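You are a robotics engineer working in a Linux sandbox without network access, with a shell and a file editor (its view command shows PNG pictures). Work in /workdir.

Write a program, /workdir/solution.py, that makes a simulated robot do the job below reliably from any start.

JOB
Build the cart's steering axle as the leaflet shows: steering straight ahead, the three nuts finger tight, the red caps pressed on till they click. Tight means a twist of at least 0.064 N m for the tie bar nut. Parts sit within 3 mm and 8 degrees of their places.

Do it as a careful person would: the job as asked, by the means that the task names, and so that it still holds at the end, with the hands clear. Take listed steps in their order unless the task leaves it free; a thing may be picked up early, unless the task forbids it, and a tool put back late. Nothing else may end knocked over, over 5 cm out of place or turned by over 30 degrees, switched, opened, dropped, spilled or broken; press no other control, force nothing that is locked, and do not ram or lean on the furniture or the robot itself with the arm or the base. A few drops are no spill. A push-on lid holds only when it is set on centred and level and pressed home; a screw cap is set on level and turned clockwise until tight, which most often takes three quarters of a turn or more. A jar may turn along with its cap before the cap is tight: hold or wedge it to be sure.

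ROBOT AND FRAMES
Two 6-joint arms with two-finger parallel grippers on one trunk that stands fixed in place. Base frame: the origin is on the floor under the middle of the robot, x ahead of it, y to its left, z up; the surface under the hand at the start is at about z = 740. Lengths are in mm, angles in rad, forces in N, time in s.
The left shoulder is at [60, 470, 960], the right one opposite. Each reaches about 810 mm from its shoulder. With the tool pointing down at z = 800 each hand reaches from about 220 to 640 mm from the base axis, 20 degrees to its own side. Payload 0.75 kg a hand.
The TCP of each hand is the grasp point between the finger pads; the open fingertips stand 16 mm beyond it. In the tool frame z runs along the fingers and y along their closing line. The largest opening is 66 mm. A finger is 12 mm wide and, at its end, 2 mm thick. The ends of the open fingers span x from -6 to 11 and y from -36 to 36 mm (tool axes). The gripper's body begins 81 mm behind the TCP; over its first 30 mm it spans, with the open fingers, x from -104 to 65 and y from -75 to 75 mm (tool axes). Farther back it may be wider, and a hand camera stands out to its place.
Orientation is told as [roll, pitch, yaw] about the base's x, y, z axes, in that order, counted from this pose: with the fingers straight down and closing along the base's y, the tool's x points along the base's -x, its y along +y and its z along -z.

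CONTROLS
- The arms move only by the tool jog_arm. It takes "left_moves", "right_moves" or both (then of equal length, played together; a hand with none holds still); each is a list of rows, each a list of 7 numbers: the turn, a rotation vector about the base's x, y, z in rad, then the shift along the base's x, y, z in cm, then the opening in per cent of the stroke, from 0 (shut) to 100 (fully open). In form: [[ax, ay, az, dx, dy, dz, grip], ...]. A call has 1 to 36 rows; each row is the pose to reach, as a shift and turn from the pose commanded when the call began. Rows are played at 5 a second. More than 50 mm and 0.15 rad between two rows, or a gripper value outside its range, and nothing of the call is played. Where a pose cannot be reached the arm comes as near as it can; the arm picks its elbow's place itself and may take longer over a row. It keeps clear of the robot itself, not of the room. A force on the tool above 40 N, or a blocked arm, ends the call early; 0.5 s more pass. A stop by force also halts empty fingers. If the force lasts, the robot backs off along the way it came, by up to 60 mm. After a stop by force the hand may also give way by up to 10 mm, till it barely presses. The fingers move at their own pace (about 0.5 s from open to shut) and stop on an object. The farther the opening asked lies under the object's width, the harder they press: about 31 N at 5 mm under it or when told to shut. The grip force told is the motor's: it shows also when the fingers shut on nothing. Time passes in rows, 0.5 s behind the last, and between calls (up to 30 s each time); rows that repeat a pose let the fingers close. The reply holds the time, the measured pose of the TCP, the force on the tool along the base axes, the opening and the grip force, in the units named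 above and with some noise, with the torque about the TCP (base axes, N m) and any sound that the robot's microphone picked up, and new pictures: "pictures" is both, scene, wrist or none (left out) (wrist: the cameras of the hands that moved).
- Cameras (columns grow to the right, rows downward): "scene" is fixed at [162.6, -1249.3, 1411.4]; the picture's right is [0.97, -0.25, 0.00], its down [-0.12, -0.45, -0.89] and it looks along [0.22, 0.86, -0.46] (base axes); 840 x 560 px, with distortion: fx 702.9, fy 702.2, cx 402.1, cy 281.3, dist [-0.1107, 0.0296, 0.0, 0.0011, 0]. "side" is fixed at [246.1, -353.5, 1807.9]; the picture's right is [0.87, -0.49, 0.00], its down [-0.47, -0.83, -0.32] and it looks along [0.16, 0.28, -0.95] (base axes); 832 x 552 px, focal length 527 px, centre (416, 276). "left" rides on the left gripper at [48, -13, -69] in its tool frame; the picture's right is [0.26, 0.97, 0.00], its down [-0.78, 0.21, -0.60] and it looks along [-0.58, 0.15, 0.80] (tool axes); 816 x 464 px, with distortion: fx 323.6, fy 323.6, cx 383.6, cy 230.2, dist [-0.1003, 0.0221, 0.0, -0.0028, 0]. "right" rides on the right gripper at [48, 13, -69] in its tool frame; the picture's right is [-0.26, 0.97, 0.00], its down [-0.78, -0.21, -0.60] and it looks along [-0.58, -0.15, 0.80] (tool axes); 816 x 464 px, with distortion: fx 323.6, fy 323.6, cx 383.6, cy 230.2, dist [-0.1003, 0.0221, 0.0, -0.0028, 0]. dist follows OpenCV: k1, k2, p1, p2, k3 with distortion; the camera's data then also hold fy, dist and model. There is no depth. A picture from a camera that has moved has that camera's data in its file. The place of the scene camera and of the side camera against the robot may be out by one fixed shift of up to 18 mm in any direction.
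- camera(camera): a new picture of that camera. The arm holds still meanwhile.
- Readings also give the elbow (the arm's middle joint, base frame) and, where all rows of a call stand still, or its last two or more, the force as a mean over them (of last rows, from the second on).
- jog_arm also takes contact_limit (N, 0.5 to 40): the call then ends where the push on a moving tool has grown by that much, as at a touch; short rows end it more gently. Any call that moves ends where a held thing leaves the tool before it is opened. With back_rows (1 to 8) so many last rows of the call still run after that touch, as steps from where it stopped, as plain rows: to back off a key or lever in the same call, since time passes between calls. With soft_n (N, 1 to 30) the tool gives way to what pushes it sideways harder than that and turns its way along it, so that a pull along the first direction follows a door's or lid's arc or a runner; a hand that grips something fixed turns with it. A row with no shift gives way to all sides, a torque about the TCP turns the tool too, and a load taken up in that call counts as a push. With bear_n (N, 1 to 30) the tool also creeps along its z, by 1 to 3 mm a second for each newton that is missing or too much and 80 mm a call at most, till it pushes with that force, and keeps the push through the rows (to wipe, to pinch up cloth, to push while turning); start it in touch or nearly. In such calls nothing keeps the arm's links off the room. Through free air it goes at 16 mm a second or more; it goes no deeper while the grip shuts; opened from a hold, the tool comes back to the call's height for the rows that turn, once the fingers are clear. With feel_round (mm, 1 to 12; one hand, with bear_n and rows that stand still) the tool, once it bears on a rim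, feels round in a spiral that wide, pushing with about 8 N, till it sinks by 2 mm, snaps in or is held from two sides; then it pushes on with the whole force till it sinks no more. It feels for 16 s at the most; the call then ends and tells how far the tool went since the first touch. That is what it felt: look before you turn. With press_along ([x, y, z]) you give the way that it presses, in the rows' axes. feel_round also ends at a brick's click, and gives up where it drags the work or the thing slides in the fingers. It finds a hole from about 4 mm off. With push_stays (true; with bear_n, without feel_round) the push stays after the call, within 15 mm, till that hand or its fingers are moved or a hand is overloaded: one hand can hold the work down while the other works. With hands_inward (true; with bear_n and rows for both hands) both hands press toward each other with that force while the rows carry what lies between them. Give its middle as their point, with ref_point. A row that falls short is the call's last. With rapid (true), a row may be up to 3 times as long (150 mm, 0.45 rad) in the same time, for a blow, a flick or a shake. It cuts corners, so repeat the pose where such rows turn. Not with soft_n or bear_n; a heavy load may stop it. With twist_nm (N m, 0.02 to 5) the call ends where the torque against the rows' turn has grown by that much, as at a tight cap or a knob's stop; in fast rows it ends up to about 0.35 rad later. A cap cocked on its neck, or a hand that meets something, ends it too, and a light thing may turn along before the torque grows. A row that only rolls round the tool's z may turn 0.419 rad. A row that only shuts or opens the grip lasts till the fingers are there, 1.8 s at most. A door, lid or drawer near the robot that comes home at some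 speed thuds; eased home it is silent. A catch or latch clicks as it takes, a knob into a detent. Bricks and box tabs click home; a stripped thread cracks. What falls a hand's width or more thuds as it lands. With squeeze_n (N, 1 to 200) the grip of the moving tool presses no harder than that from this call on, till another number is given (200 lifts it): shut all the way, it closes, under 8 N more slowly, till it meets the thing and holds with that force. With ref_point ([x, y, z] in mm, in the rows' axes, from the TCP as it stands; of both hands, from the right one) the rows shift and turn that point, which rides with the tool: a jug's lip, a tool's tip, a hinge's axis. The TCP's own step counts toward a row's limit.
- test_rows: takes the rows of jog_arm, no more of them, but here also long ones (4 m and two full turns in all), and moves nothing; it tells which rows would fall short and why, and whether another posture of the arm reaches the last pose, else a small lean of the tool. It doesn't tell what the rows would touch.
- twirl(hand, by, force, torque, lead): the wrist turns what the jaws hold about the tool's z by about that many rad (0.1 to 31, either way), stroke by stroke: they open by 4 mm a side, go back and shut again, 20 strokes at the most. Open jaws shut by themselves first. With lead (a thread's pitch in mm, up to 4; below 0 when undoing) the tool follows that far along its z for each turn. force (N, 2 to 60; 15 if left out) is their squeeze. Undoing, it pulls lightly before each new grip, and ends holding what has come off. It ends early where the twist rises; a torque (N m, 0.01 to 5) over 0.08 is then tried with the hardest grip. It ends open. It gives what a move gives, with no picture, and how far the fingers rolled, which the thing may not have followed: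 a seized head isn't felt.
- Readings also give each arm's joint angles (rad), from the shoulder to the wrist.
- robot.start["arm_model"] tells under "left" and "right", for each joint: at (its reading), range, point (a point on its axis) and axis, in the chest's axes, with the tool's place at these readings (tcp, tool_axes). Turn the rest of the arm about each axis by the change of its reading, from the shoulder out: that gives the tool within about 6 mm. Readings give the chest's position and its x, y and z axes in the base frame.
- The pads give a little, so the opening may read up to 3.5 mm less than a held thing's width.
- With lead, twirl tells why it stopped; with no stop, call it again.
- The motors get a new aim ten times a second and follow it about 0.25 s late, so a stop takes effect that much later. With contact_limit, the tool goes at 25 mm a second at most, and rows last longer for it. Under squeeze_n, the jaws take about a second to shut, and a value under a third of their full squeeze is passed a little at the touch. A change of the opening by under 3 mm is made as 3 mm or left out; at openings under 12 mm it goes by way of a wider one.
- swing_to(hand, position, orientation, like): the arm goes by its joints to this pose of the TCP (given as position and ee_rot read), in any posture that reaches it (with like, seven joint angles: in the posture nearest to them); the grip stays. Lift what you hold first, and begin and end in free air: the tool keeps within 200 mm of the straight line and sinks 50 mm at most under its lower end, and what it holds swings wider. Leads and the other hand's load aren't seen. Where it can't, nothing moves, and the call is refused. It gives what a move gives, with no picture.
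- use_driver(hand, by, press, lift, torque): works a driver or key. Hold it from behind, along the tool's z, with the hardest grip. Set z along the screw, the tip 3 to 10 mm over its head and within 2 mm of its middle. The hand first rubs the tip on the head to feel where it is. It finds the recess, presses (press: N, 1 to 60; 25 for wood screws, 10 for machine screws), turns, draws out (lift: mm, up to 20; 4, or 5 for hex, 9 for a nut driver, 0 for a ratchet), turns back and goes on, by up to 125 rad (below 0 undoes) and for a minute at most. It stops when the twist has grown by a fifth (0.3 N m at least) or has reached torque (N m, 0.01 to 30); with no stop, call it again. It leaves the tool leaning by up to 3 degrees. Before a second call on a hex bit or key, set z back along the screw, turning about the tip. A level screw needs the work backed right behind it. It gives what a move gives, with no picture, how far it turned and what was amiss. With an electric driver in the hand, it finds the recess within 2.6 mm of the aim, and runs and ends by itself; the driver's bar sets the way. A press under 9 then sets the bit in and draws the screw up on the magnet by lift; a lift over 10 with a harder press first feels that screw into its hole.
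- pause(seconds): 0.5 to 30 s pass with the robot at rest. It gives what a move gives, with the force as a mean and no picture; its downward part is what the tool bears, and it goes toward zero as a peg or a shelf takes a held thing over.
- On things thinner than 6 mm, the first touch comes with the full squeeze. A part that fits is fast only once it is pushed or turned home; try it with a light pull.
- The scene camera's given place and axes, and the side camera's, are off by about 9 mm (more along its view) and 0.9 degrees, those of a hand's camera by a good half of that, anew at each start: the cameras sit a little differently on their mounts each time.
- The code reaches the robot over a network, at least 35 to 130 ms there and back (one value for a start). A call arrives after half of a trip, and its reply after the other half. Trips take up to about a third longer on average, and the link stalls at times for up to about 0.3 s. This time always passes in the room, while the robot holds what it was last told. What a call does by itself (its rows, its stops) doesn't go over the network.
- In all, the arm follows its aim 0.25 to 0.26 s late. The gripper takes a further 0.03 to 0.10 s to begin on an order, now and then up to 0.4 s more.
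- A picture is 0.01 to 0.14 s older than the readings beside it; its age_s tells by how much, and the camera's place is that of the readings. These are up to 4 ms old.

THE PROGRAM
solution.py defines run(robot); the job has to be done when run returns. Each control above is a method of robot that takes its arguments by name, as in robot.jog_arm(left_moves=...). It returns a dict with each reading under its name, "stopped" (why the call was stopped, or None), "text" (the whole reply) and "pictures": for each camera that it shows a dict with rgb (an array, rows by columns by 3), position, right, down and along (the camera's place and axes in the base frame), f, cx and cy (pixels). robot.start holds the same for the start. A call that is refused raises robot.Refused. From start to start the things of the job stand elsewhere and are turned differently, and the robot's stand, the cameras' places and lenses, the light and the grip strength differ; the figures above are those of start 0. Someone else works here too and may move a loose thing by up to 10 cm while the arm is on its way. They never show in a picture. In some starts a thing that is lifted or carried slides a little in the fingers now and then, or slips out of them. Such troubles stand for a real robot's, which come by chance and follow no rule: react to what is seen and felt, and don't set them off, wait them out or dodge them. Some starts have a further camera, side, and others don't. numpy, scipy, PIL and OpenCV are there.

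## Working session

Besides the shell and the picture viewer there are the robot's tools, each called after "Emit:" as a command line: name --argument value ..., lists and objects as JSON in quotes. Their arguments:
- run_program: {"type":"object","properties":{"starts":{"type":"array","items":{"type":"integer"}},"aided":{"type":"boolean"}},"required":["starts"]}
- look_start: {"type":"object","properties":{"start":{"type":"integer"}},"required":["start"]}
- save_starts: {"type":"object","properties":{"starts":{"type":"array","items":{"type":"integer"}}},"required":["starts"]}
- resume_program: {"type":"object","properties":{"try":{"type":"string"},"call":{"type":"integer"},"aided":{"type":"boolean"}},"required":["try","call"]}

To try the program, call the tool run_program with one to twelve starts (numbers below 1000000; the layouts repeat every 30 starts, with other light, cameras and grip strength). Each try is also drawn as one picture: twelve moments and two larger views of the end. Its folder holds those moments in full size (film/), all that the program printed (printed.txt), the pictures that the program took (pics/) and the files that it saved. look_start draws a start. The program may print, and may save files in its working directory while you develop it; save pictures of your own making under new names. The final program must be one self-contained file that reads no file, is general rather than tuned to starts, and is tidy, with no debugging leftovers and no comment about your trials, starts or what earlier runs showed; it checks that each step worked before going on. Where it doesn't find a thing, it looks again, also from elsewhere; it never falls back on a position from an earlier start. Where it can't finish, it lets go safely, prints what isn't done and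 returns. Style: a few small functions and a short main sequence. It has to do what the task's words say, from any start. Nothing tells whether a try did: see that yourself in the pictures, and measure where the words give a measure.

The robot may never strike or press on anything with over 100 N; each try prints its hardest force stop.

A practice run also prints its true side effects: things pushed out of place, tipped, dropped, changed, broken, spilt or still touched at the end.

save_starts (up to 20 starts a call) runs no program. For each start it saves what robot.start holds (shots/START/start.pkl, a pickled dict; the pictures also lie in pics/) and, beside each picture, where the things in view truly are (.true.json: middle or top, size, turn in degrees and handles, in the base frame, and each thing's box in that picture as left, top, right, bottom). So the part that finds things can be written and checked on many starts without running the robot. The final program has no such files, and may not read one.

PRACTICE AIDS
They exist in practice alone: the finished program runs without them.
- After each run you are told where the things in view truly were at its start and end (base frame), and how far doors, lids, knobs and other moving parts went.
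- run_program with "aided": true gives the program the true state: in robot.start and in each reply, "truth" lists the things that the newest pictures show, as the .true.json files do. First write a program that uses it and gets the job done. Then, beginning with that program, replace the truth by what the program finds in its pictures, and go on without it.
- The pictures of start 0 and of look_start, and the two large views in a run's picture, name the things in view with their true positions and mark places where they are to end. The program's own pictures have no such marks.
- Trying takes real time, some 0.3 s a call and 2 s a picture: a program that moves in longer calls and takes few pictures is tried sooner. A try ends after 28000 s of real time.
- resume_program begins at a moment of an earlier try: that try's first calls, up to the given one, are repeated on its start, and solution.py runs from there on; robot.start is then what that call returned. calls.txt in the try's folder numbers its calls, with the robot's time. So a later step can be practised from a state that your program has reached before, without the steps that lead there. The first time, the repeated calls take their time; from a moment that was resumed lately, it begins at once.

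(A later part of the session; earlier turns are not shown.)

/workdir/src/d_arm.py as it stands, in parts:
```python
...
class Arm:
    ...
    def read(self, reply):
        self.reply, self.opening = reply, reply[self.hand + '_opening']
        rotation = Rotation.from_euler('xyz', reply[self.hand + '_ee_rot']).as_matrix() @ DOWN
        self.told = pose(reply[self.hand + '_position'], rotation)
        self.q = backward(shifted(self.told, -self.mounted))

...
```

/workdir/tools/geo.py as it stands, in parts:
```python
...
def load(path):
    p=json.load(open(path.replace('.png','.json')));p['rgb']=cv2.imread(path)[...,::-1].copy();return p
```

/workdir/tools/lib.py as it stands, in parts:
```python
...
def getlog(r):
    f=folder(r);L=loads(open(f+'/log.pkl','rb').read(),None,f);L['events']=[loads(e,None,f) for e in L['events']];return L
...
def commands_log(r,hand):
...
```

```bash
cd /workdir && cat tools/build.py tools/hooks.py tools/lib.py tools/ev.py tools/redo.py tools/x1.py tools/x2.py tools/mock.py
```

```text
"""usage: build.py [limit_s] [extra.py] [state_file] | build.py final"""
import sys,glob,re,base64,zlib
src=''.join(open(f).read() for f in sorted(glob.glob('/workdir/src/*.py')))
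a=sys.argv[1:]
if a[:1]==['final']:
    src='\n'.join(l for l in src.split('\n') if not l.rstrip().endswith('# dev'))
else:
    for f in a[1:]:
        if f.endswith('.py'): src+='\n'+open(f).read()
    st=[f for f in a if f.endswith('.pkl')]
    call=int(re.search(r'state_(\d+)',st[0]).group(1)) if st else 0
    src+=open('/workdir/tools/hooks.py').read().replace('CALL0',str(call))
    src+='STATE = %r\n'%(base64.b64encode(zlib.compress(open(st[0],'rb').read())) if st else None)
    src+=open('/workdir/tools/watchdog.txt').read().replace('LIMIT_S',a[0])
    print('resume at',call)
compile(src,'solution.py','exec');open('/workdir/solution.py','w').write(src)

# ================= development hooks =================
import pickle as _pk, io as _io, base64 as _b64, zlib as _zl, time as _tm, traceback as _tb
np.set_printoptions(precision=2, suppress=True, linewidth=200)
LOG = dict(views=[], calls=[], events=[])
CALLS = [CALL0]
class Counted:
    def __init__(s, r): s._r = r; s.start = r.start; s.Refused = r.Refused
    def __getattr__(s, n):
        f = getattr(s._r, n)
        def g(**k):
            o = f(**k); CALLS[0] += 1
            LOG['calls'].append((CALLS[0], n, k, {a: b for a, b in o.items() if a not in ('pictures',)}))
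            if o.get('stopped') or any('out of reach' in a for a in o): say('CALL', n, o.get('stopped'), [a for a in o if 'out of reach' in a])
            for a in o:
                if 'sound' in a or 'heard' in a: say('SOUND', a, o[a])
            return o
        return g
def say(*a): print(f'[{CALLS[0]}]', *a, flush=True)
_look0 = Arm.look
def _look(s):
    v = _look0(s); v.call, v.hand = CALLS[0], s.hand; LOG['views'].append(v); return v
Arm.look = _look
KINDS = {k.name: k for k in list(globals().values()) if isinstance(k, Kind)}
class _P(_pk.Pickler):
    def __init__(s, f, light): super().__init__(f); s.light = light
    def persistent_id(s, o):
        if isinstance(o, Kind): return ('kind', o.name)
        if isinstance(o, Counted): return ('robot',)
        if isinstance(o, View): return ('view', {k: v for k, v in o.__dict__.items() if k not in ('rgb', 'smooth', 'signals', 'fingers')})
        if isinstance(o, Arm): return ('arm', {k: v for k, v in o.__dict__.items() if k not in ('robot', 'reply', 'load')})
        if isinstance(o, Part): return ('part', dict(o.__dict__))
        if isinstance(o, Bench): return ('bench', dict(parts=o.parts, arms=o.arms, load=[o.parts.index(a.load) if a.load else None for a in o.arms]))
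def dumps(o):
    f = _io.BytesIO(); _P(f, True).dump(o); return f.getvalue()
def loads(b, robot=None, folder=None):
    class U(_pk.Unpickler):
        def persistent_load(s, p):
            if p[0] == 'kind': return KINDS[p[1]]
            if p[0] == 'robot': return robot
            o = object.__new__(dict(view=View, arm=Arm, part=Part, bench=Bench)[p[0]]); o.__dict__.update(p[1])
            if p[0] == 'arm':
                o.robot, o.load = robot, None
                if robot: o.read(robot.start)
            if p[0] == 'bench':
                o.views = []; o.beam = Part(BEAM, np.eye(4)); o.lost = np.zeros(3)
                for a, i in zip(o.arms, o.load): a.load = None if i is None else o.parts[i]
            if p[0] == 'view':
                o.signals = {}; o.fingers = [(FINGERS[side], o.tool @ pose(Y * side * o.opening / 2)) for side in FINGERS]
                o.__class__ = LazyView; o.folder = folder
            return o
    return U(_io.BytesIO(b)).load()
class LazyView(View):
    def __getattr__(s, n):
        if n not in ('rgb', 'smooth'): raise AttributeError(n)
        s.rgb = cv2.imread(picfile(s.folder, s.call, s.hand))[..., ::-1].copy(); s.smooth = cv2.GaussianBlur(s.rgb, (0, 0), 0.9)
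        return s.__dict__[n]
def mark(bench, name):
    say('MARK', name); open(f'state_{CALLS[0]:04d}.pkl', 'wb').write(dumps(bench))
def event(*a): LOG['events'].append(dumps((CALLS[0], *a)))
def resumed(robot): return loads(_zl.decompress(_b64.b64decode(STATE)), robot)
_inner_run = run
def run(robot):
    try: _inner_run(Counted(robot))
    except BaseException: _tb.print_exc()
    finally: open('log.pkl', 'wb').write(dumps(LOG))
import glob,pickle,sys,time,os
for _f in sorted(glob.glob('/workdir/src/*.py')): exec(compile(open(_f).read(),_f,'exec'))
np.set_printoptions(precision=2,suppress=True,linewidth=200)
def draw(v,Es,s=1,gamma=.6):
    im=cv2.resize((255*(v.rgb[...,::-1]/255.)**gamma).astype('uint8'),None,fx=s,fy=s,interpolation=cv2.INTER_CUBIC)
    for (own,n,pl,f),T in Es:
      for a,b,k in zip(v.pixels(carry(T,own)),v.distort(pl),f):
        a=tuple(((a+.5)*s-.5).round().astype(int))
        if k: cv2.line(im,a,tuple(((b+.5)*s-.5).round().astype(int)),(0,0,255))
        cv2.circle(im,a,0 if s<3 else 1,(0,255,0) if k else (255,0,255),-1)
    return im[::-1,::-1].copy()
def tile(ims,path='/workdir/v/a.png',width=1700):
    rows=[[]]
    for i in ims:
        if rows[-1] and sum(a.shape[1] for a in rows[-1])+i.shape[1]>width: rows.append([])
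        rows[-1].append(i)
    W=max(sum(i.shape[1] for i in r) for r in rows);out=[]
    for r in rows:
        H=max(i.shape[0] for i in r);a=np.hstack([np.pad(i,((0,H-len(i)),(0,0),(0,0))) for i in r]);out.append(np.pad(a,((0,2),(0,W-a.shape[1]),(0,0))))
    cv2.imwrite(path,np.vstack(out))
def dataset(run,hand,tags=('view',)):
    d=pickle.load(open(f'/workdir/runs/{run}/log.pkl','rb'))
    class R: start={**d['log'][0],'arm_model':d['model']}
    arm=Arm(R,hand);V=[]
    for e in d['log']:
        if e['hand']==hand and e['tag'] in tags and 'img' in e:
            arm.read({**e,'pictures':{hand:{**e['cam'],'rgb':cv2.imread(f'/workdir/runs/{run}/'+e['img'])[...,::-1]}}});V.append(arm.look())
    return arm,V
RUNS=['006_start0','007_start13','007_start22','007_start34','007_start47']
import json
def truth(n):
    th={}
    for f in sorted(glob.glob(f'/workdir/shots/{n%30}/pics/*.true.json')):
        for t in json.load(open(f))['things']: th[t['name'],tuple(t['centre'])]=t
    o=np.array([t['centre'] for t in th.values() if t['name']=='steering tie bar'][0])-[151,0,16]
    return [{**t,'p':np.array(t['centre'])-o} for t in th.values()]
def calibrated(run):
    E=pickle.load(open('/workdir/v/errs.pkl','rb'));out=[]
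    for hand in('left','right'):
        arm,V=dataset(run,hand);arm.errors=E[run,hand]
        for v in V: arm.place_view(v)
        out+=V
    return out
def sees(v,p,m=15): return bool(v.inside(v.pixels(p),m)) and np.isinf(cast(v.eye,unit(p+np.array([[0,0,0],[12,0,0],[-12,0,0],[0,12,0],[0,-12,0]])-v.eye),v.fingers)[0]).all()
def crop(v,p,r=20,n=120):
    u=v.pixels(p);k=r*323/carry(inverse(v.camera),p)[2]/n*2
    M=np.array([[-k,0,u[0]+k*n/2],[0,-k,u[1]+k*n/2]])
    return cv2.warpAffine((v.rgb*v.balance()).clip(0,255).astype('uint8')[...,::-1],M,(n,n),flags=cv2.INTER_CUBIC|cv2.WARP_INVERSE_MAP)
def sweep(V,P,n=12,q=50):
    mid=P.reshape(-1,3).mean(0);st=[]
    for v in sorted(V,key=lambda v:norm(v.eye-mid)):
        u=v.pixels(P);ok=v.inside(u)&(norm(v.flat(P),axis=-1)<1.8)
        if ok.mean()<.15: continue
        s=P[::4,::4];free=np.isinf(cast(v.eye,unit(s.reshape(-1,3)-v.eye),v.fingers)[0]).reshape(s.shape[:2])
        ok&=cv2.resize(cv2.erode(free.astype('uint8'),np.ones((3,3))),P.shape[1::-1],interpolation=0)>0
        if ok.mean()<.15: continue
        st.append(np.where(ok[...,None],v.sample(v.rgb,u)*v.balance(),np.nan).astype('f4'))
        if len(st)>=n: break
    st=np.sort(np.array(st),0);k=(np.isfinite(st).sum(0,keepdims=True)-1).clip(0)*q//100
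    return np.nan_to_num(np.take_along_axis(st,k,0)[0]).clip(0,255).astype('uint8')[...,::-1].copy()
def top(V,x0,x1,y0,y1,z,s,T=np.eye(4),tick=20,gamma=1,**k):
    A,B=np.meshgrid(np.arange(x1,x0,-1/s),np.arange(y1,y0,-1/s),indexing='ij')
    im=(255*(sweep(V,carry(T,np.stack([A,B,0*A+z],-1)),**k)/255.)**gamma).astype('uint8')
    for x in range(-(-x0//tick)*tick,x1,tick): cv2.line(im,(0,int((x1-x)*s)),(8,int((x1-x)*s)),(0,255,0));cv2.putText(im,str(x),(9,int((x1-x)*s)+4),0,.35,(255,0,0))
    for y in range(-(-y0//tick)*tick,y1,tick): cv2.line(im,(int((y1-y)*s),0),(int((y1-y)*s),8),(0,255,0));cv2.putText(im,str(y),(int((y1-y)*s)-10,18),0,.35,(255,0,0))
    return im
def overlay(v,kind,T,scene,r=None,n=240,reach=2.5):
    p=carry(T,kind.middle);u=v.pixels(p);k=(r or kind.radius*1.4)*323/carry(inverse(v.camera),p)[2]/n*2
    M=np.array([[-k,0,u[0]+k*n/2],[0,-k,u[1]+k*n/2]])
    im=cv2.warpAffine((255*((v.rgb*v.balance()).clip(0,255)/255)**.7).astype('uint8')[...,::-1],M,(n,n),flags=cv2.INTER_CUBIC|cv2.WARP_INVERSE_MAP)
    own,nn,pl,f=v.edges(kind.solids,T,scene+[(kind.solids,T)],reach);to=lambda a:tuple(((M[:,2]-a)/k).round().astype(int))
    for a,b,g in zip(v.pixels(carry(T,own)),v.distort(pl),f):
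        if g: cv2.line(im,to(a),to(b),(0,0,255))
        cv2.circle(im,to(a),0,(0,255,0) if g else (255,0,255),-1)
    return im
def run(robot): pass
exec(open('/workdir/tools/hooks.py').read().replace('CALL0','0'))
def folder(r): return glob.glob(f'/workdir/runs/{r}*')[0]
def getlog(r):
    f=folder(r);L=loads(open(f+'/log.pkl','rb').read(),None,f);L['events']=[loads(e,None,f) for e in L['events']];return L
def getstate(r,n=None):
    f=folder(r);return loads(open(f+f'/state_{n:04d}.pkl' if n else sorted(glob.glob(f+'/state_*'))[0],'rb').read(),None,f)
def surveyed(r): return [e[2] for e in getlog(r)['events'] if e[1]=='survey'][0]
_PF={}
def picfile(f,call,hand):
    if f not in _PF:
        L=loads(open(f+'/log.pkl','rb').read(),None,f);cs=[c[0] for c in L['calls'] if c[1]=='camera' or 'pictures' in c[2]]
        fs=[p for p in sorted(glob.glob(f+'/pics/*.png'),key=lambda p:int(os.path.basename(p).split('_')[0])) if 'left' in p or 'right' in p]
        _PF[f]=dict(zip(cs[::-1],fs[::-1]))
    return _PF[f].get(call,f+f'/pics/000_{hand}.png')
def joints_log(r,hand,a,b):
    L=getlog(r);arm=[x for x in getstate(r).arms if x.hand==hand][0];out=[]
    for n,name,k,o in L['calls']:
        arm.read(o);out.append((n,k,arm.q.copy(),arm.tool(),o))
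    return arm,[x for x in out if a<=x[0]<=b]
def commands_log(r,hand):
    arm,J=joints_log(r,hand,0,1e9);cmd=forward([a for a in getstate(r).arms if a.hand==hand][0].command);out=[]
    for n,k,q,T,o in J:
        if hand+'_moves' in k:
            C=backward(np.array([pose(cmd[:3,3]+np.array(r[3:6])*10,turn(r[:3])@cmd[:3,:3]) for r in k[hand+'_moves']]));cmd=forward(C[-1])
            if o['stopped']: cmd=forward(q)
            out.append((n,C,q,T,o))
    return arm,out
"""ev.py RUN TAG[,TAG] [first last] [-k kind] [-e]: overlays of logged events"""
exec(open('/workdir/tools/lib.py').read())
a=sys.argv[1:];ev='-e' in a;kd=a[a.index('-k')+1] if '-k' in a else '';n=int(a[a.index('-n')+1]) if '-n' in a else 200
lo,hi=(int(a[2]),int(a[3])) if len(a)>3 and a[2].isdigit() else (0,1e9)
ims=[]
for r in a[0].split(','):
  for e in getlog(r)['events']:
    if e[1] in a[1].split(',') and lo<=e[0]<=hi and kd in e[2].name:
        _,tag,kind,T,views,parts,i=e;scene=[(JIG,np.eye(4))]+[(p.kind.solids,p.pose) for j,p in enumerate(parts) if j!=i]
        for v in views:
            im=overlay(v,kind,T,scene,r=kind.radius*(1.8 if kind.turns>1 else 1.1),n=n if kind.turns>1 else 2*n);cv2.putText(im,f'{r[-2:]} {e[0]} {tag}',(2,12),0,.4,(255,255,255));ims.append(im)
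            if ev:
                P=Patch(v,carry(T,kind.middle),kind.radius*1.8,scene);x=P.channels.transpose(1,2,0).clip(0,255).astype('uint8')[...,::-1]
                y=np.repeat(((P.evidence(kind.colour)+1)*127).astype('uint8')[...,None],3,2);ims.append(cv2.resize(np.vstack([x,y]),(len(im)//2,len(im))))
tile(ims)
"""redo.py RUNS [-k kind]: re-runs locate on the logged examinations"""
exec(open('/workdir/tools/lib.py').read())
a=sys.argv[1:];kd=a[a.index('-k')+1] if '-k' in a else ''
for r in a[0].split(','):
  for e in getlog(r)['events']:
    if e[1]=='examine' and kd in e[2].name:
        _,tag,kind,T,views,parts,i=e;B=Bench([]);B.parts=parts;p=parts[i]
        T2,s,m=locate(kind,p.middle,6+kind.radius/6,views,B.scene(p),B.relief(p))
        print(r,e[0],kind.name,len(views),round(s,2),carry(T2,kind.middle).round(1),(carry(T2,kind.middle)-carry(T,kind.middle)).round(1),[round(np.degrees(angle_between(t[:3,2],Z))) for t in (T,T2)])
def run(robot):
    bench = resumed(robot)
    for y in (140, 0, -140):
        fit(bench, COLLAR, Seat(bench.beam, (0, y, 24.5), 50))
    for kind, y in ((YOKE, 0), (RIGHT_KNUCKLE, -140), (LEFT_KNUCKLE, 140)):
        fit(bench, kind, Seat(bench.beam, (0, y, 32.5), 42))
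    mark(bench, 'end')
def run(robot):
    bench = resumed(robot); R, L = bench.arms; out = []
    hop(bench, R, pose((0, -140, 140), turn(Z * .7) @ DOWN)); hop(bench, L, pose((70, 140, 120), turn(Z * -.7) @ turn(Y * -.1) @ DOWN))
    base = {a: a.command.copy() for a in bench.arms}
    def go(tag, ds):
        k = {}
        for a in bench.arms:
            s = forward(a.command); st = [gap(s, forward(base[a] + np.array(d) / 1e3)) for d in ds]
            k[a.hand + '_moves'] = [[*map(float, x[3:]), *map(float, x[:3] / 10), 100] for x in st]; a.command = base[a] + np.array(ds[-1]) / 1e3
        o = robot.jog_arm(**k)
        for a in bench.arms: a.read(o)
        out.append((tag, np.array(ds[-1], float), [(a.q - base[a]) * 1e3 for a in bench.arms], o['time_s'], [o[a.hand + '_joint angles'] for a in bench.arms]))
    one = np.ones(6)
    for i in range(6): go('still', [0 * one])
    for d in list(range(3, 40, 3)) + list(range(36, -40, -3)) + list(range(-36, 1, 3)): go('ramp', [d * one])
    rng = np.random.default_rng(0); A = np.array([10, 26, 22, 14, 22, 12.])
    for i in range(12):
        t = rng.uniform(-15, 15, 6); go('dither', [t + A * s for s in (1, 1, -.75, -.75, .5, .5, -.3, -.3, 0, 0)])
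    for i in range(12):
        t = rng.uniform(-15, 15, 6); go('oneway', [t + np.array([-15, -45, -35, -20, 35, -20]) * s for s in (1, 1, 1, .75, .5, .3, .15, 0, 0)])
    _pk.dump(out, open('steps.pkl', 'wb'))
"""Kinematic stand-in: only to catch crashes and endless loops."""
import sys, pickle, os, importlib.util, numpy as np, tempfile
from scipy.spatial.transform import Rotation as Rot
R0=np.diag([-1.,1,-1])
class Mock:
    class Refused(Exception): pass
    def __init__(s):
        s.start=pickle.load(open('/workdir/shots/0/start.pkl','rb'));s.n=0
        s.p={h:np.array(s.start[h+'_position']) for h in('left','right')}
        s.R={h:Rot.from_euler('xyz',s.start[h+'_ee_rot']).as_matrix()@R0 for h in s.p};s.g={h:66. for h in s.p}
    def reply(s,pics=()):
        s.n+=1;o={k:v for k,v in s.start.items() if k not in('pictures','arm_model')}
        for h in s.p:
            o[h+'_position']=list(s.p[h]);o[h+'_ee_rot']=list(Rot.from_matrix(s.R[h]@R0).as_euler('xyz'));o[h+'_opening']=s.g[h]
        o['pictures']={c:dict(s.start['pictures'][c]) for c in pics}
        for c,p in o['pictures'].items():
            D=s.R[c]@(Rot.from_euler('xyz',s.start[c+'_ee_rot']).as_matrix()@R0).T
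            p['position']=s.p[c]+D@(np.array(p['position'])-s.start[c+'_position'])
            for k in('right','down','along'): p[k]=D@p[k]
        return o
    def jog_arm(s,left_moves=None,right_moves=None,pictures=None,**k):
        hs=[]
        for h,rows in(('left',left_moves),('right',right_moves)):
            if rows is None: continue
            a=np.array([[0]*7]+rows,float);assert 1<=len(rows)<=36,len(rows)
            if not k.get('rapid'): assert np.linalg.norm(np.diff(a[:,3:6],axis=0),axis=1).max()<=5.0001
            assert 0<=a[:,6].min() and a[:,6].max()<=100
            s.p[h]=s.p[h]+a[-1,3:6]*10;s.R[h]=Rot.from_rotvec(a[-1,:3]).as_matrix()@s.R[h];s.g[h]=a[-1,6]*.66;hs.append(h)
        return s.reply(hs if pictures else ())
    def camera(s,camera): return s.reply([camera])
    def pause(s,**k): return s.reply()
    def twirl(s,**k): return s.reply()
    def test_rows(s,**k): return s.reply()
    def swing_to(s,**k): return s.reply()
if __name__=='__main__':
    spec=importlib.util.spec_from_file_location('m',os.path.abspath(sys.argv[1]));m=importlib.util.module_from_spec(spec);spec.loader.exec_module(m)
    with tempfile.TemporaryDirectory() as d:
        os.chdir(d);r=Mock();m.run(r);print('mock calls',r.n)
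```

View /workdir/start0/pics/000_scene.png

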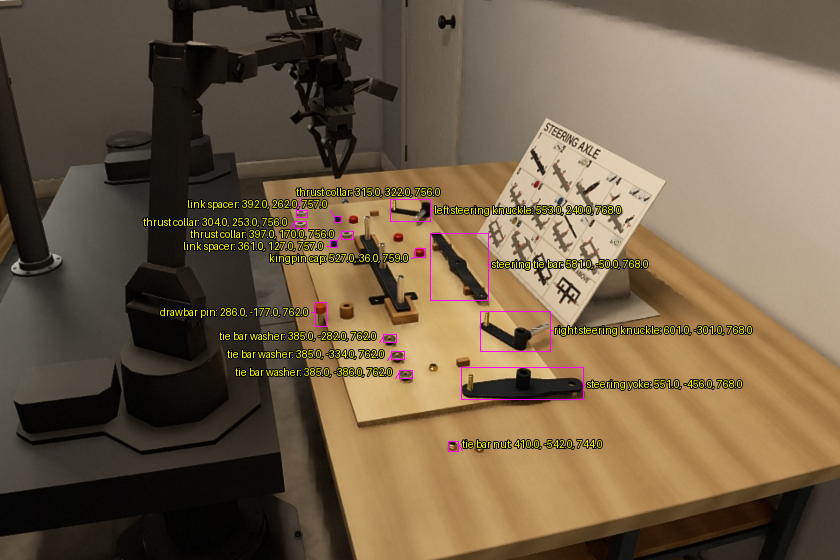

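```bash
cd /workdir && cat tools/watchdog.txt && cat > /tmp/st.py <<'E'
exec(open('/workdir/tools/lib.py').read())
out=pickle.load(open('/workdir/runs/013_start0/steps.pkl','rb'))
L=getlog('013_start0')
arm,C=commands_log('013_start0','right') if False else (None,None)
for i,(tag,d,qs,t,ja) in enumerate(out):
    print(i,tag,round(t,1),d.round(0),'|',(qs[0]-d).round(1),'|',(qs[1]-d).round(1))
E
python3 /tmp/st.py
```

```text
import threading as _th, os as _os, sys as _sys, time as _time, ctypes as _ct
_plain_run = run
def run(robot, limit=LIMIT_S):
    main = _th.get_ident(); done = _th.Event()
    def dog():
        if not done.wait(limit):
            print('WATCHDOG', flush=True)
            _ct.pythonapi.PyThreadState_SetAsyncExc(_ct.c_ulong(main), _ct.py_object(KeyboardInterrupt))
            if not done.wait(90): _os._exit(3)
    _th.Thread(target=dog, daemon=True).start()
    t = _time.time()
    try: _plain_run(robot)
    finally:
        done.set(); print('real s', round(_time.time() - t), 'cpu s', round(_time.process_time()))
0 still 122.4 [0. 0. 0. 0. 0. 0.] | [  2.1   3.2  26.3  -4.6 -11.    4. ] | [-7.1  7.9 20.7  5.4 -4.9 -6.4]
1 still 123.2 [0. 0. 0. 0. 0. 0.] | [  2.1   3.6  25.5  -4.7 -10.7   4. ] | [-7.1  8.6 19.3  5.4 -4.3 -6.4]
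2 still 124.0 [0. 0. 0. 0. 0. 0.] | [  2.2   4.1  24.8  -4.7 -10.4   4.1] | [-7.   9.  18.6  5.4 -3.9 -6.3]
3 still 124.8 [0. 0. 0. 0. 0. 0.] | [  2.1   2.9  26.3  -4.7 -12.8   3.9] | [-6.8  7.8 21.   5.4 -7.1 -6. ]
4 still 125.7 [0. 0. 0. 0. 0. 0.] | [  2.1   3.3  25.6  -4.7 -12.5   4. ] | [-6.7  8.2 20.3  5.4 -6.8 -5.9]
5 still 126.5 [0. 0. 0. 0. 0. 0.] | [  2.6   3.9  25.8  -4.7 -13.2   4.4] | [-6.5  8.6 19.6  5.4 -6.4 -5.8]
6 ramp 127.2 [3. 3. 3. 3. 3. 3.] | [ -0.7   4.6  20.1  -4.1 -10.4   2.1] | [-2.   9.2 11.7 -0.4 -3.7 -0.9]
7 ramp 128.1 [6. 6. 6. 6. 6. 6.] | [ -0.6   1.7  18.   -4.9 -12.6  -0.6] | [-4.5  5.2 11.7 -1.4 -5.7 -3.8]
8 ramp 128.8 [9. 9. 9. 9. 9. 9.] | [ -0.9  -1.6  15.1  -7.6 -10.5  -0.8] | [-4.9 11.2  7.1  2.3  7.  -6.7]
9 ramp 129.7 [12. 12. 12. 12. 12. 12.] | [-3.3 -2.2 13.  -5.7 -6.  -3.6] | [-2.8  9.3  8.9 -1.  -1.6 -4.3]
10 ramp 130.5 [15. 15. 15. 15. 15. 15.] | [-3.5  0.3 11.4 -2.6 -2.1 -6.5] | [-2.6  7.8  6.3 -2.2  0.6 -4.7]
11 ramp 131.3 [18. 18. 18. 18. 18. 18.] | [ 0.   4.4  7.  -6.1 -1.6  4.2] | [-4.4  5.1  3.7  2.9 -1.1 -7.5]
12 ramp 132.4 [21. 21. 21. 21. 21. 21.] | [-1.4  2.6  9.5 -3.9 -4.7  3. ] | [-4.1  4.3 14.   1.6 -2.3 -3.7]
13 ramp 133.2 [24. 24. 24. 24. 24. 24.] | [-2.1  1.2  6.1 -6.3 -1.1  2.4] | [-3.3  0.2 21.6  0.5 -7.6 -3.3]
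14 ramp 134.0 [27. 27. 27. 27. 27. 27.] | [-2.7  2.3  5.  -3.9  0.6  1.2] | [ -3.5  -1.2  20.1  -0.5 -10.7  -1.9]
15 ramp 134.8 [30. 30. 30. 30. 30. 30.] | [-1.5  0.3  5.8 -7.  -1.5  2.4] | [-3.7 10.6 10.4  4.   3.3 -2.2]
16 ramp 135.6 [33. 33. 33. 33. 33. 33.] | [-0.6  1.1  4.9 -6.7 -2.8  2.4] | [-1.4  8.1 12.5  1.  -5.3 -1.8]
17 ramp 136.4 [36. 36. 36. 36. 36. 36.] | [-1.5  2.5  3.1 -4.6 -2.7 -1.1] | [-2.3  5.8 11.4 -0.8 -3.8 -3.1]
18 ramp 137.2 [39. 39. 39. 39. 39. 39.] | [-1.5  1.2  3.8 -1.6 -4.4 -5.1] | [-1.4  5.6  8.3 -1.5 -2.6 -2.7]
19 ramp 138.0 [36. 36. 36. 36. 36. 36.] | [ 1.7  5.   6.6  1.7  2.9 -1.7] | [ 1.8  9.  12.1  1.5  2.3  0.5]
20 ramp 138.8 [33. 33. 33. 33. 33. 33.] | [ 2.6  7.1 11.2  2.3  0.3  1.6] | [ 3.4 12.4 13.5  1.3  3.4  0.7]
21 ramp 139.6 [30. 30. 30. 30. 30. 30.] | [-0.1 11.5 12.1  2.2  4.6 -1. ] | [ 3.7 14.4 11.7  3.   0.3  1.4]
22 ramp 140.4 [27. 27. 27. 27. 27. 27.] | [ 1.  13.6 16.   1.8  2.8  3. ] | [ 3.1 19.6 10.7  5.   4.9  1.1]
23 ramp 141.2 [24. 24. 24. 24. 24. 24.] | [ 1.6 17.5 11.  -0.4  6.3  5.4] | [ 3.2 21.9 14.7  8.   7.6  1.2]
24 ramp 142.2 [21. 21. 21. 21. 21. 21.] | [-0.9 20.  13.4  0.2  4.9  1.5] | [ 3.2 24.2 17.1  5.7  0.8  2.6]
25 ramp 143.1 [18. 18. 18. 18. 18. 18.] | [ 0.5 22.4 17.2  0.4  1.   2.5] | [ 4.1 26.2 16.1  4.6  5.9  4.4]
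26 ramp 143.9 [15. 15. 15. 15. 15. 15.] | [ 2.5 24.5 19.8 -2.1  2.5  7.2] | [ 2.6 28.2  9.6  3.5  8.4  5.8]
27 ramp 144.7 [12. 12. 12. 12. 12. 12.] | [ 1.7 27.7 17.4  1.2  3.8  7.3] | [ 3.  31.4 10.   3.5 10.7  6.9]
28 ramp 145.5 [9. 9. 9. 9. 9. 9.] | [ 1.6 31.2  8.9  2.5  8.5  1. ] | [ 0.2 34.1 10.1  4.9  9.3 -4.3]
29 ramp 146.3 [6. 6. 6. 6. 6. 6.] | [ 2.5 32.7 10.7  1.7  5.3  2.9] | [ 0.3 36.6 12.8  9.1  8.9 -6.4]
30 ramp 147.1 [3. 3. 3. 3. 3. 3.] | [ 2.7 32.9 12.7  0.8  3.4  3.3] | [ 3.1 39.2 13.2  3.   9.7 -3.4]
31 ramp 147.9 [0. 0. 0. 0. 0. 0.] | [-2.1 34.3 14.2  4.1  4.8 -0.7] | [ 4.2 33.8 16.2  2.2  1.9  0.3]
32 ramp 148.7 [-3. -3. -3. -3. -3. -3.] | [ 0.5 32.9 13.8  3.2  3.8  1.1] | [ 1.2 35.2 15.   5.8  3.6 -2.8]
33 ramp 149.5 [-6. -6. -6. -6. -6. -6.] | [ 1.3 29.4 12.3  1.2  1.1  3.6] | [ 0.3 35.8 18.7  9.2  3.  -4.6]
34 ramp 150.3 [-9. -9. -9. -9. -9. -9.] | [ 3.6 31.3 16.6  0.9  0.9  6.9] | [ 3.3 36.6 16.5  5.4  2.2 -0.6]
35 ramp 151.2 [-12. -12. -12. -12. -12. -12.] | [ 2.4 34.3 11.9 -1.2  2.1  0.5] | [ 1.9 38.5 16.1  3.7  4.4  0.3]
36 ramp 152.1 [-15. -15. -15. -15. -15. -15.] | [ 2.3 32.6 10.4  1.4  4.5 -1.5] | [ 3.6 40.  11.2  0.3  7.3  0.6]
37 ramp 153.0 [-18. -18. -18. -18. -18. -18.] | [ 4.7 32.9 11.   2.1  5.6  1.7] | [ 2.3 42.1  3.2  2.1 12.8 -0.5]
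38 ramp 153.8 [-21. -21. -21. -21. -21. -21.] | [ 4.1 26.7 11.4  1.6 -0.5  4.2] | [ 0.4 41.2  6.1  6.  11.5 -2.3]
39 ramp 154.6 [-24. -24. -24. -24. -24. -24.] | [ 4.2 29.4 13.4 -1.9  5.9  6.8] | [ 3.7 40.6  7.3  2.5 10.5  0.1]
40 ramp 155.4 [-27. -27. -27. -27. -27. -27.] | [ 1.  30.8  9.4 -0.1  7.6  4. ] | [ 2.9 39.3 12.   1.3 10.4 -1.3]
41 ramp 156.2 [-30. -30. -30. -30. -30. -30.] | [ 1.  33.8  6.7  0.7 12.3  6.9] | [ 4.7 38.5  3.1  4.1  4.9 -0.5]
42 ramp 157.0 [-33. -33. -33. -33. -33. -33.] | [-0.2 30.1 11.3  3.1  0.7 -3.3] | [ 2.7 39.6  7.6  6.8  7.8 -2.4]
43 ramp 157.8 [-36. -36. -36. -36. -36. -36.] | [-0.6 32.3 13.2  5.1  4.6 -1.4] | [ 4.  39.6 11.3  6.7  4.6 -1.6]
44 ramp 158.6 [-39. -39. -39. -39. -39. -39.] | [ 1.6 31.7 17.7 -0.3  5.7  0.2] | [ 3.  39.  10.   5.8  7.  -1.4]
45 ramp 159.4 [-36. -36. -36. -36. -36. -36.] | [-2.3 29.6  9.9 -1.1 -0.3 -2.7] | [-0.2 32.8 10.9  5.9 -1.4 -2.9]
46 ramp 160.4 [-33. -33. -33. -33. -33. -33.] | [-3.7 26.9  5.2 -3.1  0.  -6.4] | [-1.3 29.6 11.8  2.  -2.8 -3. ]
47 ramp 161.2 [-30. -30. -30. -30. -30. -30.] | [-2.1 22.5  7.5 -4.2  0.1 -5.5] | [-4.1 26.7  7.5  2.6  2.6 -6.6]
48 ramp 162.0 [-27. -27. -27. -27. -27. -27.] | [-4.2 20.1  4.1 -5.5  5.8  0.8] | [-3.5 22.6 13.  -0.5 -2.4 -4.9]
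49 ramp 162.8 [-24. -24. -24. -24. -24. -24.] | [-1.7 16.1  2.7 -7.6  2.   2.9] | [-3.3 18.8 18.6 -0.3 -5.8 -5.6]
50 ramp 163.7 [-21. -21. -21. -21. -21. -21.] | [-1.9 13.4  0.7 -1.   0.5  3.2] | [-4.8 15.9 22.7 -1.  -8.7 -6.9]
51 ramp 164.6 [-18. -18. -18. -18. -18. -18.] | [-4.8 10.5 -1.4  0.4  0.5 -2.3] | [-1.5 13.4 20.5 -0.9 -7.4 -5.8]
52 ramp 165.3 [-15. -15. -15. -15. -15. -15.] | [-1.9  6.8  0.9 -2.6  2.7  1.8] | [-4.4 11.3 16.1  2.6 -2.4 -7.1]
53 ramp 166.2 [-12. -12. -12. -12. -12. -12.] | [-2.1  4.2 -1.1 -6.7  3.2  2.1] | [-5.4  7.3 16.   4.5 -7.1 -9.2]
54 ramp 167.0 [-9. -9. -9. -9. -9. -9.] | [-2.6  3.7  0.4 -5.1  3.2 -1. ] | [-4.8  4.1 16.3  4.7 -8.7 -7.7]
55 ramp 167.8 [-6. -6. -6. -6. -6. -6.] | [-3.   7.2  1.4 -3.4  5.5 -2.9] | [-1.7  5.1 16.5  1.4 -1.4 -4.2]
56 ramp 168.6 [-3. -3. -3. -3. -3. -3.] | [-2.9  4.4  5.2 -2.9  1.4 -4.1] | [-3.6  6.  11.8 -0.2  4.6 -5.1]
57 ramp 169.4 [0. 0. 0. 0. 0. 0.] | [-2.8  1.8  5.9 -3.5 -0.9 -5.8] | [-5.4  1.6 11.1  3.7 -0.1 -6.6]
58 dither 172.0 [  4.  -7. -14. -15.   9.  12.] | [ 1.2 15.8 -2.3 -1.4  9.3  3. ] | [ -2.1  29.9 -12.3   3.   12.8  -6.2]
59 dither 174.6 [  3.   7.   1.  13.   9. -15.] | [-0.3 17.4 18.8 -3.9 -4.8 -2.6] | [-2.3 14.2 10.4  1.   2.1 -5.4]
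60 dither 177.2 [ 11. -14.   7. -10.  11.   1.] | [-5.8 15.7  1.8 -3.2 -2.2 -4.7] | [ 3.8 12.4  9.6  0.2  1.3  2.6]
61 dither 179.8 [ -6.  -2. -14. -11.   5.   4.] | [ 1.3 17.1  7.6 -3.6 -1.6  4.1] | [ 3.2 26.2  8.8  1.7  3.4 -0.7]
62 dither 182.4 [ 3. -3. 15. 14.  6.  5.] | [-0.6 16.5  4.6 -3.  -0.5  2.2] | [-1.4 26.9 -5.7  2.3  7.1 -5.4]
63 dither 185.0 [  6.  -3. -11.   7.   1.  -6.] | [-2.1 14.3 16.6 -4.5  1.4 -2.7] | [-1.  18.   2.2 -0.8  5.1 -0.6]
64 dither 187.6 [-0. 12. 13. -4.  2. -5.] | [-2.1 13.9 17.7 -1.9 -6.5 -1.5] | [-2.5 11.6 21.1  1.8 -6.1 -2. ]
65 dither 190.2 [ 3. -5. -3. 12. -8.  4.] | [ 1.9 21.5  0.9 -3.8 -0.6  6.5] | [ 2.  25.7 15.9  3.1 -8.  -2.1]
66 dither 192.9 [-12.  10.   9.  -8.  11. -13.] | [-3.1 15.6  8.6 -2.6 -0.7 -1.5] | [ 1.3  9.9 19.4  0.6 -1.3 -0.1]
67 dither 195.5 [ -5. -10.  -1.   9.  -8. -13.] | [-1.7 11.9  9.7 -1.8  0.3 -0.4] | [  2.1  29.2 -14.9  -0.2   5.2   1.4]
68 dither 198.1 [ -3.  -9. -12.   2.  -6.   5.] | [-1.9  7.7 22.  -2.6 -5.2  0.4] | [-1.8 31.8 -3.8  2.5 13.6 -2.7]
69 dither 200.7 [ -9.  13.  -4. -12.   4.  13.] | [ 0.9 11.7 12.  -4.  -4.1 -2.6] | [-0.1 15.8 14.   4.4  5.6 -2. ]
70 oneway 203.1 [-2. 14. -0. -2.  4. 15.] | [-1.9  6.5 -0.4 -3.9  5.9 -1.3] | [-5.   8.7 -4.3  3.3  6.9 -5.7]
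71 oneway 205.5 [13. -1.  8. -0.  1.  9.] | [-0.7  5.2 -6.7 -2.8 11.4 -2.5] | [-3.3  6.4  9.  -0.5 -0.6 -3.5]
72 oneway 207.9 [ -3.   7.   6.  13. -12.   7.] | [-5.1 -1.8 10.1 -6.1  1.  -6.8] | [-1.5 -1.9 16.1 -4.6 -2.6 -0.5]
73 oneway 210.3 [ 13.  14. -15.  11.  14.  14.] | [-0.1  1.6  5.4 -3.6  0.6 -1.1] | [-4.8  4.3 17.7  0.4 -4.4 -7.2]
74 oneway 212.7 [-11.  14.  12.  10.  -1.  -8.] | [-1.  -1.1  4.4 -4.8  3.1  0.6] | [-2.5  7.9  6.4 -0.7  3.2  1.4]
75 oneway 215.2 [ 9. 13. -7.  1. -2. 13.] | [-1.9  5.5 -5.6 -5.1 11.5 -5.2] | [-0.6 -0.8 18.3  0.4 -3.7  1.2]
76 oneway 217.6 [-14.   7.   3. -14.   7. -15.] | [-1.2  3.7  3.2 -4.4  4.5  2.2] | [-5.4  5.5 10.5  6.4  3.3 -7.6]
77 oneway 220.0 [  8.   0.  13. -13.  10. -13.] | [-3.   4.4  2.6 -5.6  3.1 -2.5] | [-4.1 12.9 -4.6  1.7  8.7 -4.1]
78 oneway 222.4 [-5. -2. 14.  2. -7. -8.] | [-3.9  4.6  2.5 -3.1  3.3 -4.8] | [-2.4 12.3 -3.8 -0.9 10.1 -4.9]
79 oneway 224.8 [ 12.  -8. -11.  -6.   3.   2.] | [-0.  -0.8  5.9 -3.2  0.5  2.3] | [-1.3  5.6  7.1 -0.4  3.  -0.1]
80 oneway 227.2 [ 9.  2. -6. -3. 10.  4.] | [ 0.7  2.2  4.9 -5.9  3.5 -1.5] | [-2.9 -5.1 25.2  2.4 -8.  -1.7]
81 oneway 229.6 [ 14.  -4.   2.   3.  10. -11.] | [-3.4  2.5 -0.4 -4.5  8.9 -2.8] | [ 1.1  1.1 17.8 -3.3 -7.5  4.3]
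```

```bash
cd /workdir && cat runs/012_start0/printed.txt | head -150; ls runs/012_start0 | head -30
```

```text
[34] MARK thrust collar
[36] examine thrust collar -0.98 [-105.39  394.27    3.9 ] moved [ 7.81 22.8   0.04] tilt 0
Trying again: the thrust collar is not where it was seen.
[38] examine thrust collar 0.89 [-31.09 219.73   3.91] moved [ 0.24 -0.47  0.02] tilt 0
[38] plan left 0.0 True [ -0.  140.   24.5] tilt 0
[44] at grasp [-0.6  -0.   -1.17  0.13  0.12  0.08]
[45] gripped 23.8 31.5 of 24.6
[46] in hand 0.65 23.8 [0.63 0.06 0.42] [ 0.02  0.49 -0.  ]
[48] in hand 0.7 23.8 [-0.19  0.02 -0.08] [-0.06 -0.13  0.01]
[48] host seen 0.68 [0.09 0.26 0.37]
[52] lined up [-0.53  0.37 53.44  0.06  0.02  0.08]
[53] threading [0. 0.] [ 0.34 -0.31 47.62 -0.07 -0.09  0.04] rise 50 [-3.4, 2.6, 9.5]
[59] threading [1.3 0. ] [ 2.98 -1.67 47.38 -0.47 -0.42  0.13] rise 50 [0.5, -1.1, 9.1]
[65] threading [0.4  1.24] [ 0.88 -0.53 45.5  -0.35 -0.37 -0.01] rise 50 [-1.5, 1.7, 6.1]
[66] down [ 3.14 -2.77  2.15 -0.63 -0.65 -0.19] [3.5, -3.1, 4.8]
[67] down [ 3.19 -2.59  1.44 -0.64 -0.58  0.21] [6.9, -6.4, 4.2]
[69] MARK thrust collar
[71] examine thrust collar 0.91 [-123.83  302.77    4.07] moved [ 0.32  0.45 -0.25] tilt 5
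[71] plan left 1.2 True [ 0.  -0.  24.5] tilt 13
[76] at grasp [-0.64  0.19  0.49  0.17 -0.    0.12]
[77] gripped 24.1 30.8 of 24.6
[78] in hand 0.46 24.1 [-0.03 -0.04  0.09] [ 0.07 -0.22 -0.08]
[80] in hand 0.41 24.1 [-0.7  -0.22  0.11] [ 0.09 -0.5  -0.13]
[80] host seen 0.74 [-0.56  1.55 -0.72]
[84] lined up [ 0.03  0.8  54.17  0.22  0.26  0.13]
[85] threading [0. 0.] [ 1.1  -1.3  40.01 -0.09 -0.22 -0.11] rise 50 [3.1, -5.3, 1.5]
[86] down [ 0.63 -1.36  4.21 -0.33 -0.31  0.1 ] [0.8, -1.5, 1.8]
[87] down [ 0.93 -1.56  1.75 -0.42 -0.11 -0.19] [-4.8, 5.0, 5.1]
[88] down [ 1.   -1.66  1.5  -0.32 -0.31 -0.02] [0.7, -1.2, 6.4]
[89] down [ 0.49 -1.    1.   -0.18 -0.22 -0.01] [1.2, -2.4, 7.2]
[91] MARK thrust collar
[98] examine thrust collar 0.89 [-25.68 364.9    3.82] moved [ 0.11 -0.68 -0.23] tilt 0
[98] plan left 2.0 False [-72.   40.   -0.1] tilt 0
[104] at grasp [-0.47  0.35  1.09 -0.14 -0.21  0.01]
[105] gripped 23.4 30.9 of 24.6
[106] in hand 0.7 23.4 [0.29 0.01 0.21] [ 0.02  0.1  -0.01]
[109] set down [ 1.38 -0.84  0.8  -0.28  0.01  0.52]
[111] examine thrust collar 0.91 [-70.3   38.29   4.08] moved [ 0.29 -0.86 -0.72] tilt 0
[114] examine thrust collar 0.91 [-71.24  38.2    4.02] moved [-0.94 -0.09 -0.06] tilt 0
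[114] plan right 0.0 True [   0.  -140.    24.5] tilt 0
[120] at grasp [ 0.7  -0.57 -0.41  0.06  0.24 -0.2 ]
[121] gripped 23.5 31.2 of 24.6
[122] in hand 0.75 23.5 [ 0.41 -0.14 -0.48] [-0.02 -0.41  0.  ]
[124] in hand 0.74 23.5 [0.48 0.06 0.36] [ 0.03  0.01 -0.  ]
[124] host seen 0.58 [-0.13 -0.58  0.13]
[128] lined up [-0.28  0.91 53.4   0.14 -0.17  0.29]
[129] threading [0. 0.] [-0.02  0.29 43.58  0.46 -0.51  0.09] rise 50 [0.7, 2.2, 0.7]
[130] down [ 0.06 -0.14  0.3  -0.12 -0.06 -0.36] [-1.5, -0.4, 8.6]
[132] MARK yoke
[134] examine yoke 0.78 [ 123.39 -406.08   15.75] moved [ 0.14 -0.19 -0.09] tilt 0
[134] plan right 0.4 True [ 0.  -0.  32.5] tilt 0
[141] at grasp [ 1.12 -0.58  0.18  0.26  0.02 -0.29]
[142] gripped 21.6 30.9 of 21.6
[143] in hand 0.36 21.6 [ 1.02  0.07 -1.33] [0.05 2.34 0.98]
[146] in hand 0.46 21.6 [-2.27  0.   -0.83] [ 0.14 -0.26 -0.29]
[146] host seen 0.68 [-0.58 -0.68 -0.38]
[150] lined up [-1.56 -1.22 45.12 -0.59  0.56 -0.  ]
[151] threading [0. 0.] [-0.11  1.14 36.83  0.27 -0.25  0.08] rise 42 [0.5, -0.1, -1.1]
[152] down [ 0.03  0.89  3.33  0.18 -0.2   0.37] [-2.7, -5.0, 8.9]
[153] down [ 0.11  0.81  3.33  0.2  -0.21 -0.31] [-5.7, -6.4, 9.5]
[154] down [ 0.27  0.94  3.12  0.09 -0.08 -0.04] [-8.7, -8.7, 14.6]
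[155] down [ 0.42  1.74  1.59  0.31 -0.04  0.15] [-7.3, -6.9, 16.6]
Trying again: the yoke sticks on its pin.
[159] set down [ 0.85  0.94  1.16  0.15 -0.2   0.34]
[161] examine yoke 0.93 [  72.91 -195.17   20.72] moved [ -2.89   3.94 -13.84] tilt 4
[163] examine yoke 0.85 [  78.63 -197.68   16.05] moved [ 5.72 -2.51 -4.68] tilt 0
[163] plan right 0.0 True [ 0.  -0.  32.5] tilt 0
[167] at grasp [-0.69 -0.38  1.24 -0.2   0.33 -0.13]
[168] gripped 22.2 30.9 of 21.6
[169] in hand 0.28 21.6 [ 2.34  0.02 -1.25] [-1.3   3.2   0.25]
[171] in hand 0.28 21.6 [-0.24  0.01 -0.08] [-0.66  0.96  0.22]
[171] host seen 0.54 [-0.01 -0.74 -0.42]
[175] lined up [ 1.45 -0.18 45.22 -0.53  0.46 -0.1 ]
[176] threading [0. 0.] [-0.05  0.53 36.29 -0.14  0.27  0.03] rise 42 [2.3, 2.1, -4.2]
[177] CALL jog_arm stopped in row 5 (right hand): the force on the tool passed its limit at 43 N (the readings are from after the stop); the commanded pose is now the measured one []
[177] down [-1.09  3.41 28.57  1.03 -0.6  -0.12] [-1.4, -1.4, 5.9]
[178] down [-0.55  3.66 28.38  1.08 -0.73 -0.36] [-13.9, -14.1, 27.9]
[179] CALL jog_arm stopped in row 2 (right hand): the force on the tool passed its limit at 54 N (the readings are from after the stop); the commanded pose is now the measured one []
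[179] down [-0.86  3.85 28.46  1.26 -0.74 -0.46] [-1.7, -1.4, 5.4]
[180] down [-0.22  4.44 28.14  1.26 -0.63 -0.46] [-18.0, -19.2, 25.5]
Trying again: the yoke sticks on its pin.
[184] set down [ 2.04  0.73  0.46  0.08 -0.37 -0.14]
[186] examine yoke 0.91 [-104.76 -317.88   18.42] moved [-6.7   1.42  1.96] tilt 4
[188] examine yoke 0.77 [-102.28 -319.98   16.52] moved [ 2.48 -2.1  -1.9 ] tilt 0
[188] plan right 0.0 True [ 0.   0.  32.5] tilt 0
[193] at grasp [-0.13 -0.68  0.92 -0.07  0.17 -0.27]
[194] gripped 21.6 31.6 of 21.6
[195] in hand 0.38 21.6 [ 0.32 -0.   -0.97] [ 0.92 -0.14  0.43]
[197] in hand 0.46 21.6 [-0.72  0.09 -1.81] [-0.94  5.22  0.3 ]
[197] host seen 0.66 [-0.27 -0.52 -0.26]
[201] lined up [ 1.22  0.19 46.48 -3.19  2.87 -0.25]
[202] threading [0. 0.] [ 0.09  1.72 41.29  0.52 -0.2   0.19] rise 42 [3.4, 3.0, -4.0]
[208] threading [1.3 0. ] [-0.04  1.6  37.59  0.09  0.06  0.09] rise 42 [-0.4, -0.5, -0.4]
[209] down [-0.12  0.95  3.4   0.38 -0.2   0.5 ] [-1.7, -1.2, 7.9]
[210] down [ 0.08  0.91  3.36  0.21 -0.43 -0.14] [-6.7, -6.6, 6.3]
[211] down [ 0.14  1.01  3.21  0.28 -0.14 -0.01] [-8.1, -8.0, 11.6]
[212] down [ 0.24  1.11  3.11  0.28 -0.14 -0.01] [-9.3, -8.5, 15.6]
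Trying again: the yoke sticks on its pin.
[216] set down [ 2.55  2.52  1.89  0.55 -0.71  0.14]
[218] examine yoke 0.91 [  75.06 -195.     16.07] moved [ -2.29   2.64 -19.21] tilt 0
[220] examine yoke 0.78 [  76.84 -198.44   15.71] moved [ 1.78 -3.45 -0.36] tilt 0
[220] plan right 0.0 True [-0.  -0.  32.5] tilt 0
[226] at grasp [ 0.   -0.26  0.19 -0.11  0.11 -0.01]
[227] gripped 21.6 30.9 of 21.6
[228] in hand 0.51 21.6 [0.21 0.18 0.06] [ 0.88 -2.22  0.62]
[230] in hand 0.41 21.6 [-0.94  0.04 -1.37] [0.14 2.61 0.44]
[230] host seen 0.61 [-0.38 -0.7  -0.33]
[234] lined up [-1.45 -0.89 43.74 -2.18  1.79  0.07]
[235] threading [0. 0.] [-0.29 -0.13 29.98 -0.47  0.39 -0.17] rise 42 [3.9, 5.4, -3.3]
[236] down [-0.36  0.61  5.38  0.58 -0.49  0.17] [-1.6, 0.1, -1.8]
[237] down [-0.36  0.54  2.36  0.48 -0.31  0.17] [-6.4, -7.5, 4.3]
[238] down [-0.4   0.41  2.27  0.04 -0.01 -0.09] [-7.4, -7.9, 5.2]
[239] down [-0.22  0.6   2.08  0.21 -0.19 -0.08] [-7.8, -6.6, 11.7]
Trying again: the yoke sticks on its pin.
[243] set down [ 2.97 -0.48  1.81  0.12 -0.15 -0.65]
[245] examine yoke 0.9 [-100.81    1.21   15.75] moved [-3.73  1.72 -2.06] tilt 2
[247] examine yoke 0.73 [-94.54  -2.07  16.21] moved [ 6.26 -3.27  0.45] tilt 0
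[247] plan right 0.0 True [-0.   0.  32.5] tilt 0
[252] at grasp [-0.41 -0.55  0.6   0.03 -0.04  0.15]
[253] gripped 21.6 31.2 of 21.6
[254] in hand 0.56 21.6 [ 0.29  0.1  -0.04] [ 0.61 -1.34  0.39]
[256] in hand 0.45 21.6 [-0.06  0.06 -2.67] [-0.36  5.12  0.48]
[256] host seen 0.72 [-0.04 -0.4  -0.31]
[260] lined up [-0.91 -1.02 44.49 -2.69  2.24 -0.07]
[261] threading [0. 0.] [ 0.03  2.84 39.5   0.38 -0.16  0.11] rise 42 [1.5, 1.3, 1.5]
[267] threading [1.3 0. ] [-0.29  1.73 38.43 -0.03 -0.01  0.56] rise 42 [-0.5, 0.2, 6.0]
[268] down [-0.25  0.3   1.93  0.51 -0.4   0.16] [0.0, 2.5, 4.3]
[269] down [-0.07  0.29  1.93  0.31 -0.17 -0.24] [-5.4, -2.6, 3.3]
[270] down [-0.01  0.28  1.93  0.09 -0.05 -0.25] [-4.8, -2.6, 6.4]
[271] down [ 0.03  0.37  1.73 -0.09  0.14  0.03] [-9.3, -7.0, 10.7]
Trying again: the yoke sticks on its pin.
[275] set down [ 2.19  1.25  3.36  0.35 -0.37  0.25]
[277] examine yoke 0.93 [-98.44   3.11  16.23] moved [-0.53  1.95 -3.12] tilt 0
[279] examine yoke 0.85 [-100.66    2.9    17.76] moved [-2.22 -0.2   1.53] tilt 5
[279] plan right 0.1 True [ 0.  -0.  32.5] tilt 5
[284] at grasp [-0.02 -0.15  1.27  0.4  -0.21  0.04]
[285] gripped 21.7 31.3 of 21.6
[286] in hand 0.42 21.7 [-1.04  0.24  1.65] [-0.2   3.81  0.39]
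[288] in hand 0.44 21.7 [-0.99  0.07 -2.25] [-0.16  3.45 -0.15]
[288] host seen 0.6 [-0.36 -0.76 -0.31]
[292] lined up [-0.55 -0.04 46.17 -1.76  1.54 -0.08]
[293] threading [0. 0.] [-0.71 -0.36 29.1  -0.35  0.38  0.07] rise 42 [4.0, 5.3, -2.5]
[294] down [-0.36  0.1   3.13 -0.32  0.17 -0.21] [-2.2, -2.5, 1.2]
[295] down [-0.11  0.57  2.71  0.17 -0.03 -0.09] [-5.6, -6.0, 12.8]
[296] down [-0.01  1.27  2.41  0.71 -0.35  0.02] [-4.4, -4.8, 15.2]
[297] down [-0.05  1.22  2.43  0.59 -0.45  0.11] [-9.3, -7.7, 10.7]
Trying again: the yoke sticks on its pin.
[301] set down [ 1.42  0.03  1.93  0.02 -0.07  0.03]
[303] examine yoke 0.89 [-96.27  -1.52  16.26] moved [ 2.33 -1.55 -1.68] tilt 0
[305] examine yoke 0.75 [-100.66    0.97   16.42] moved [-4.38  2.49  0.16] tilt 0
calls.txt
film
film.png
log.pkl
pics
printed.txt
solution.py
state_0034.pkl
state_0069.pkl
state_0091.pkl
state_0132.pkl
state_0427.pkl
state_0449.pkl
state_0498.pkl
```

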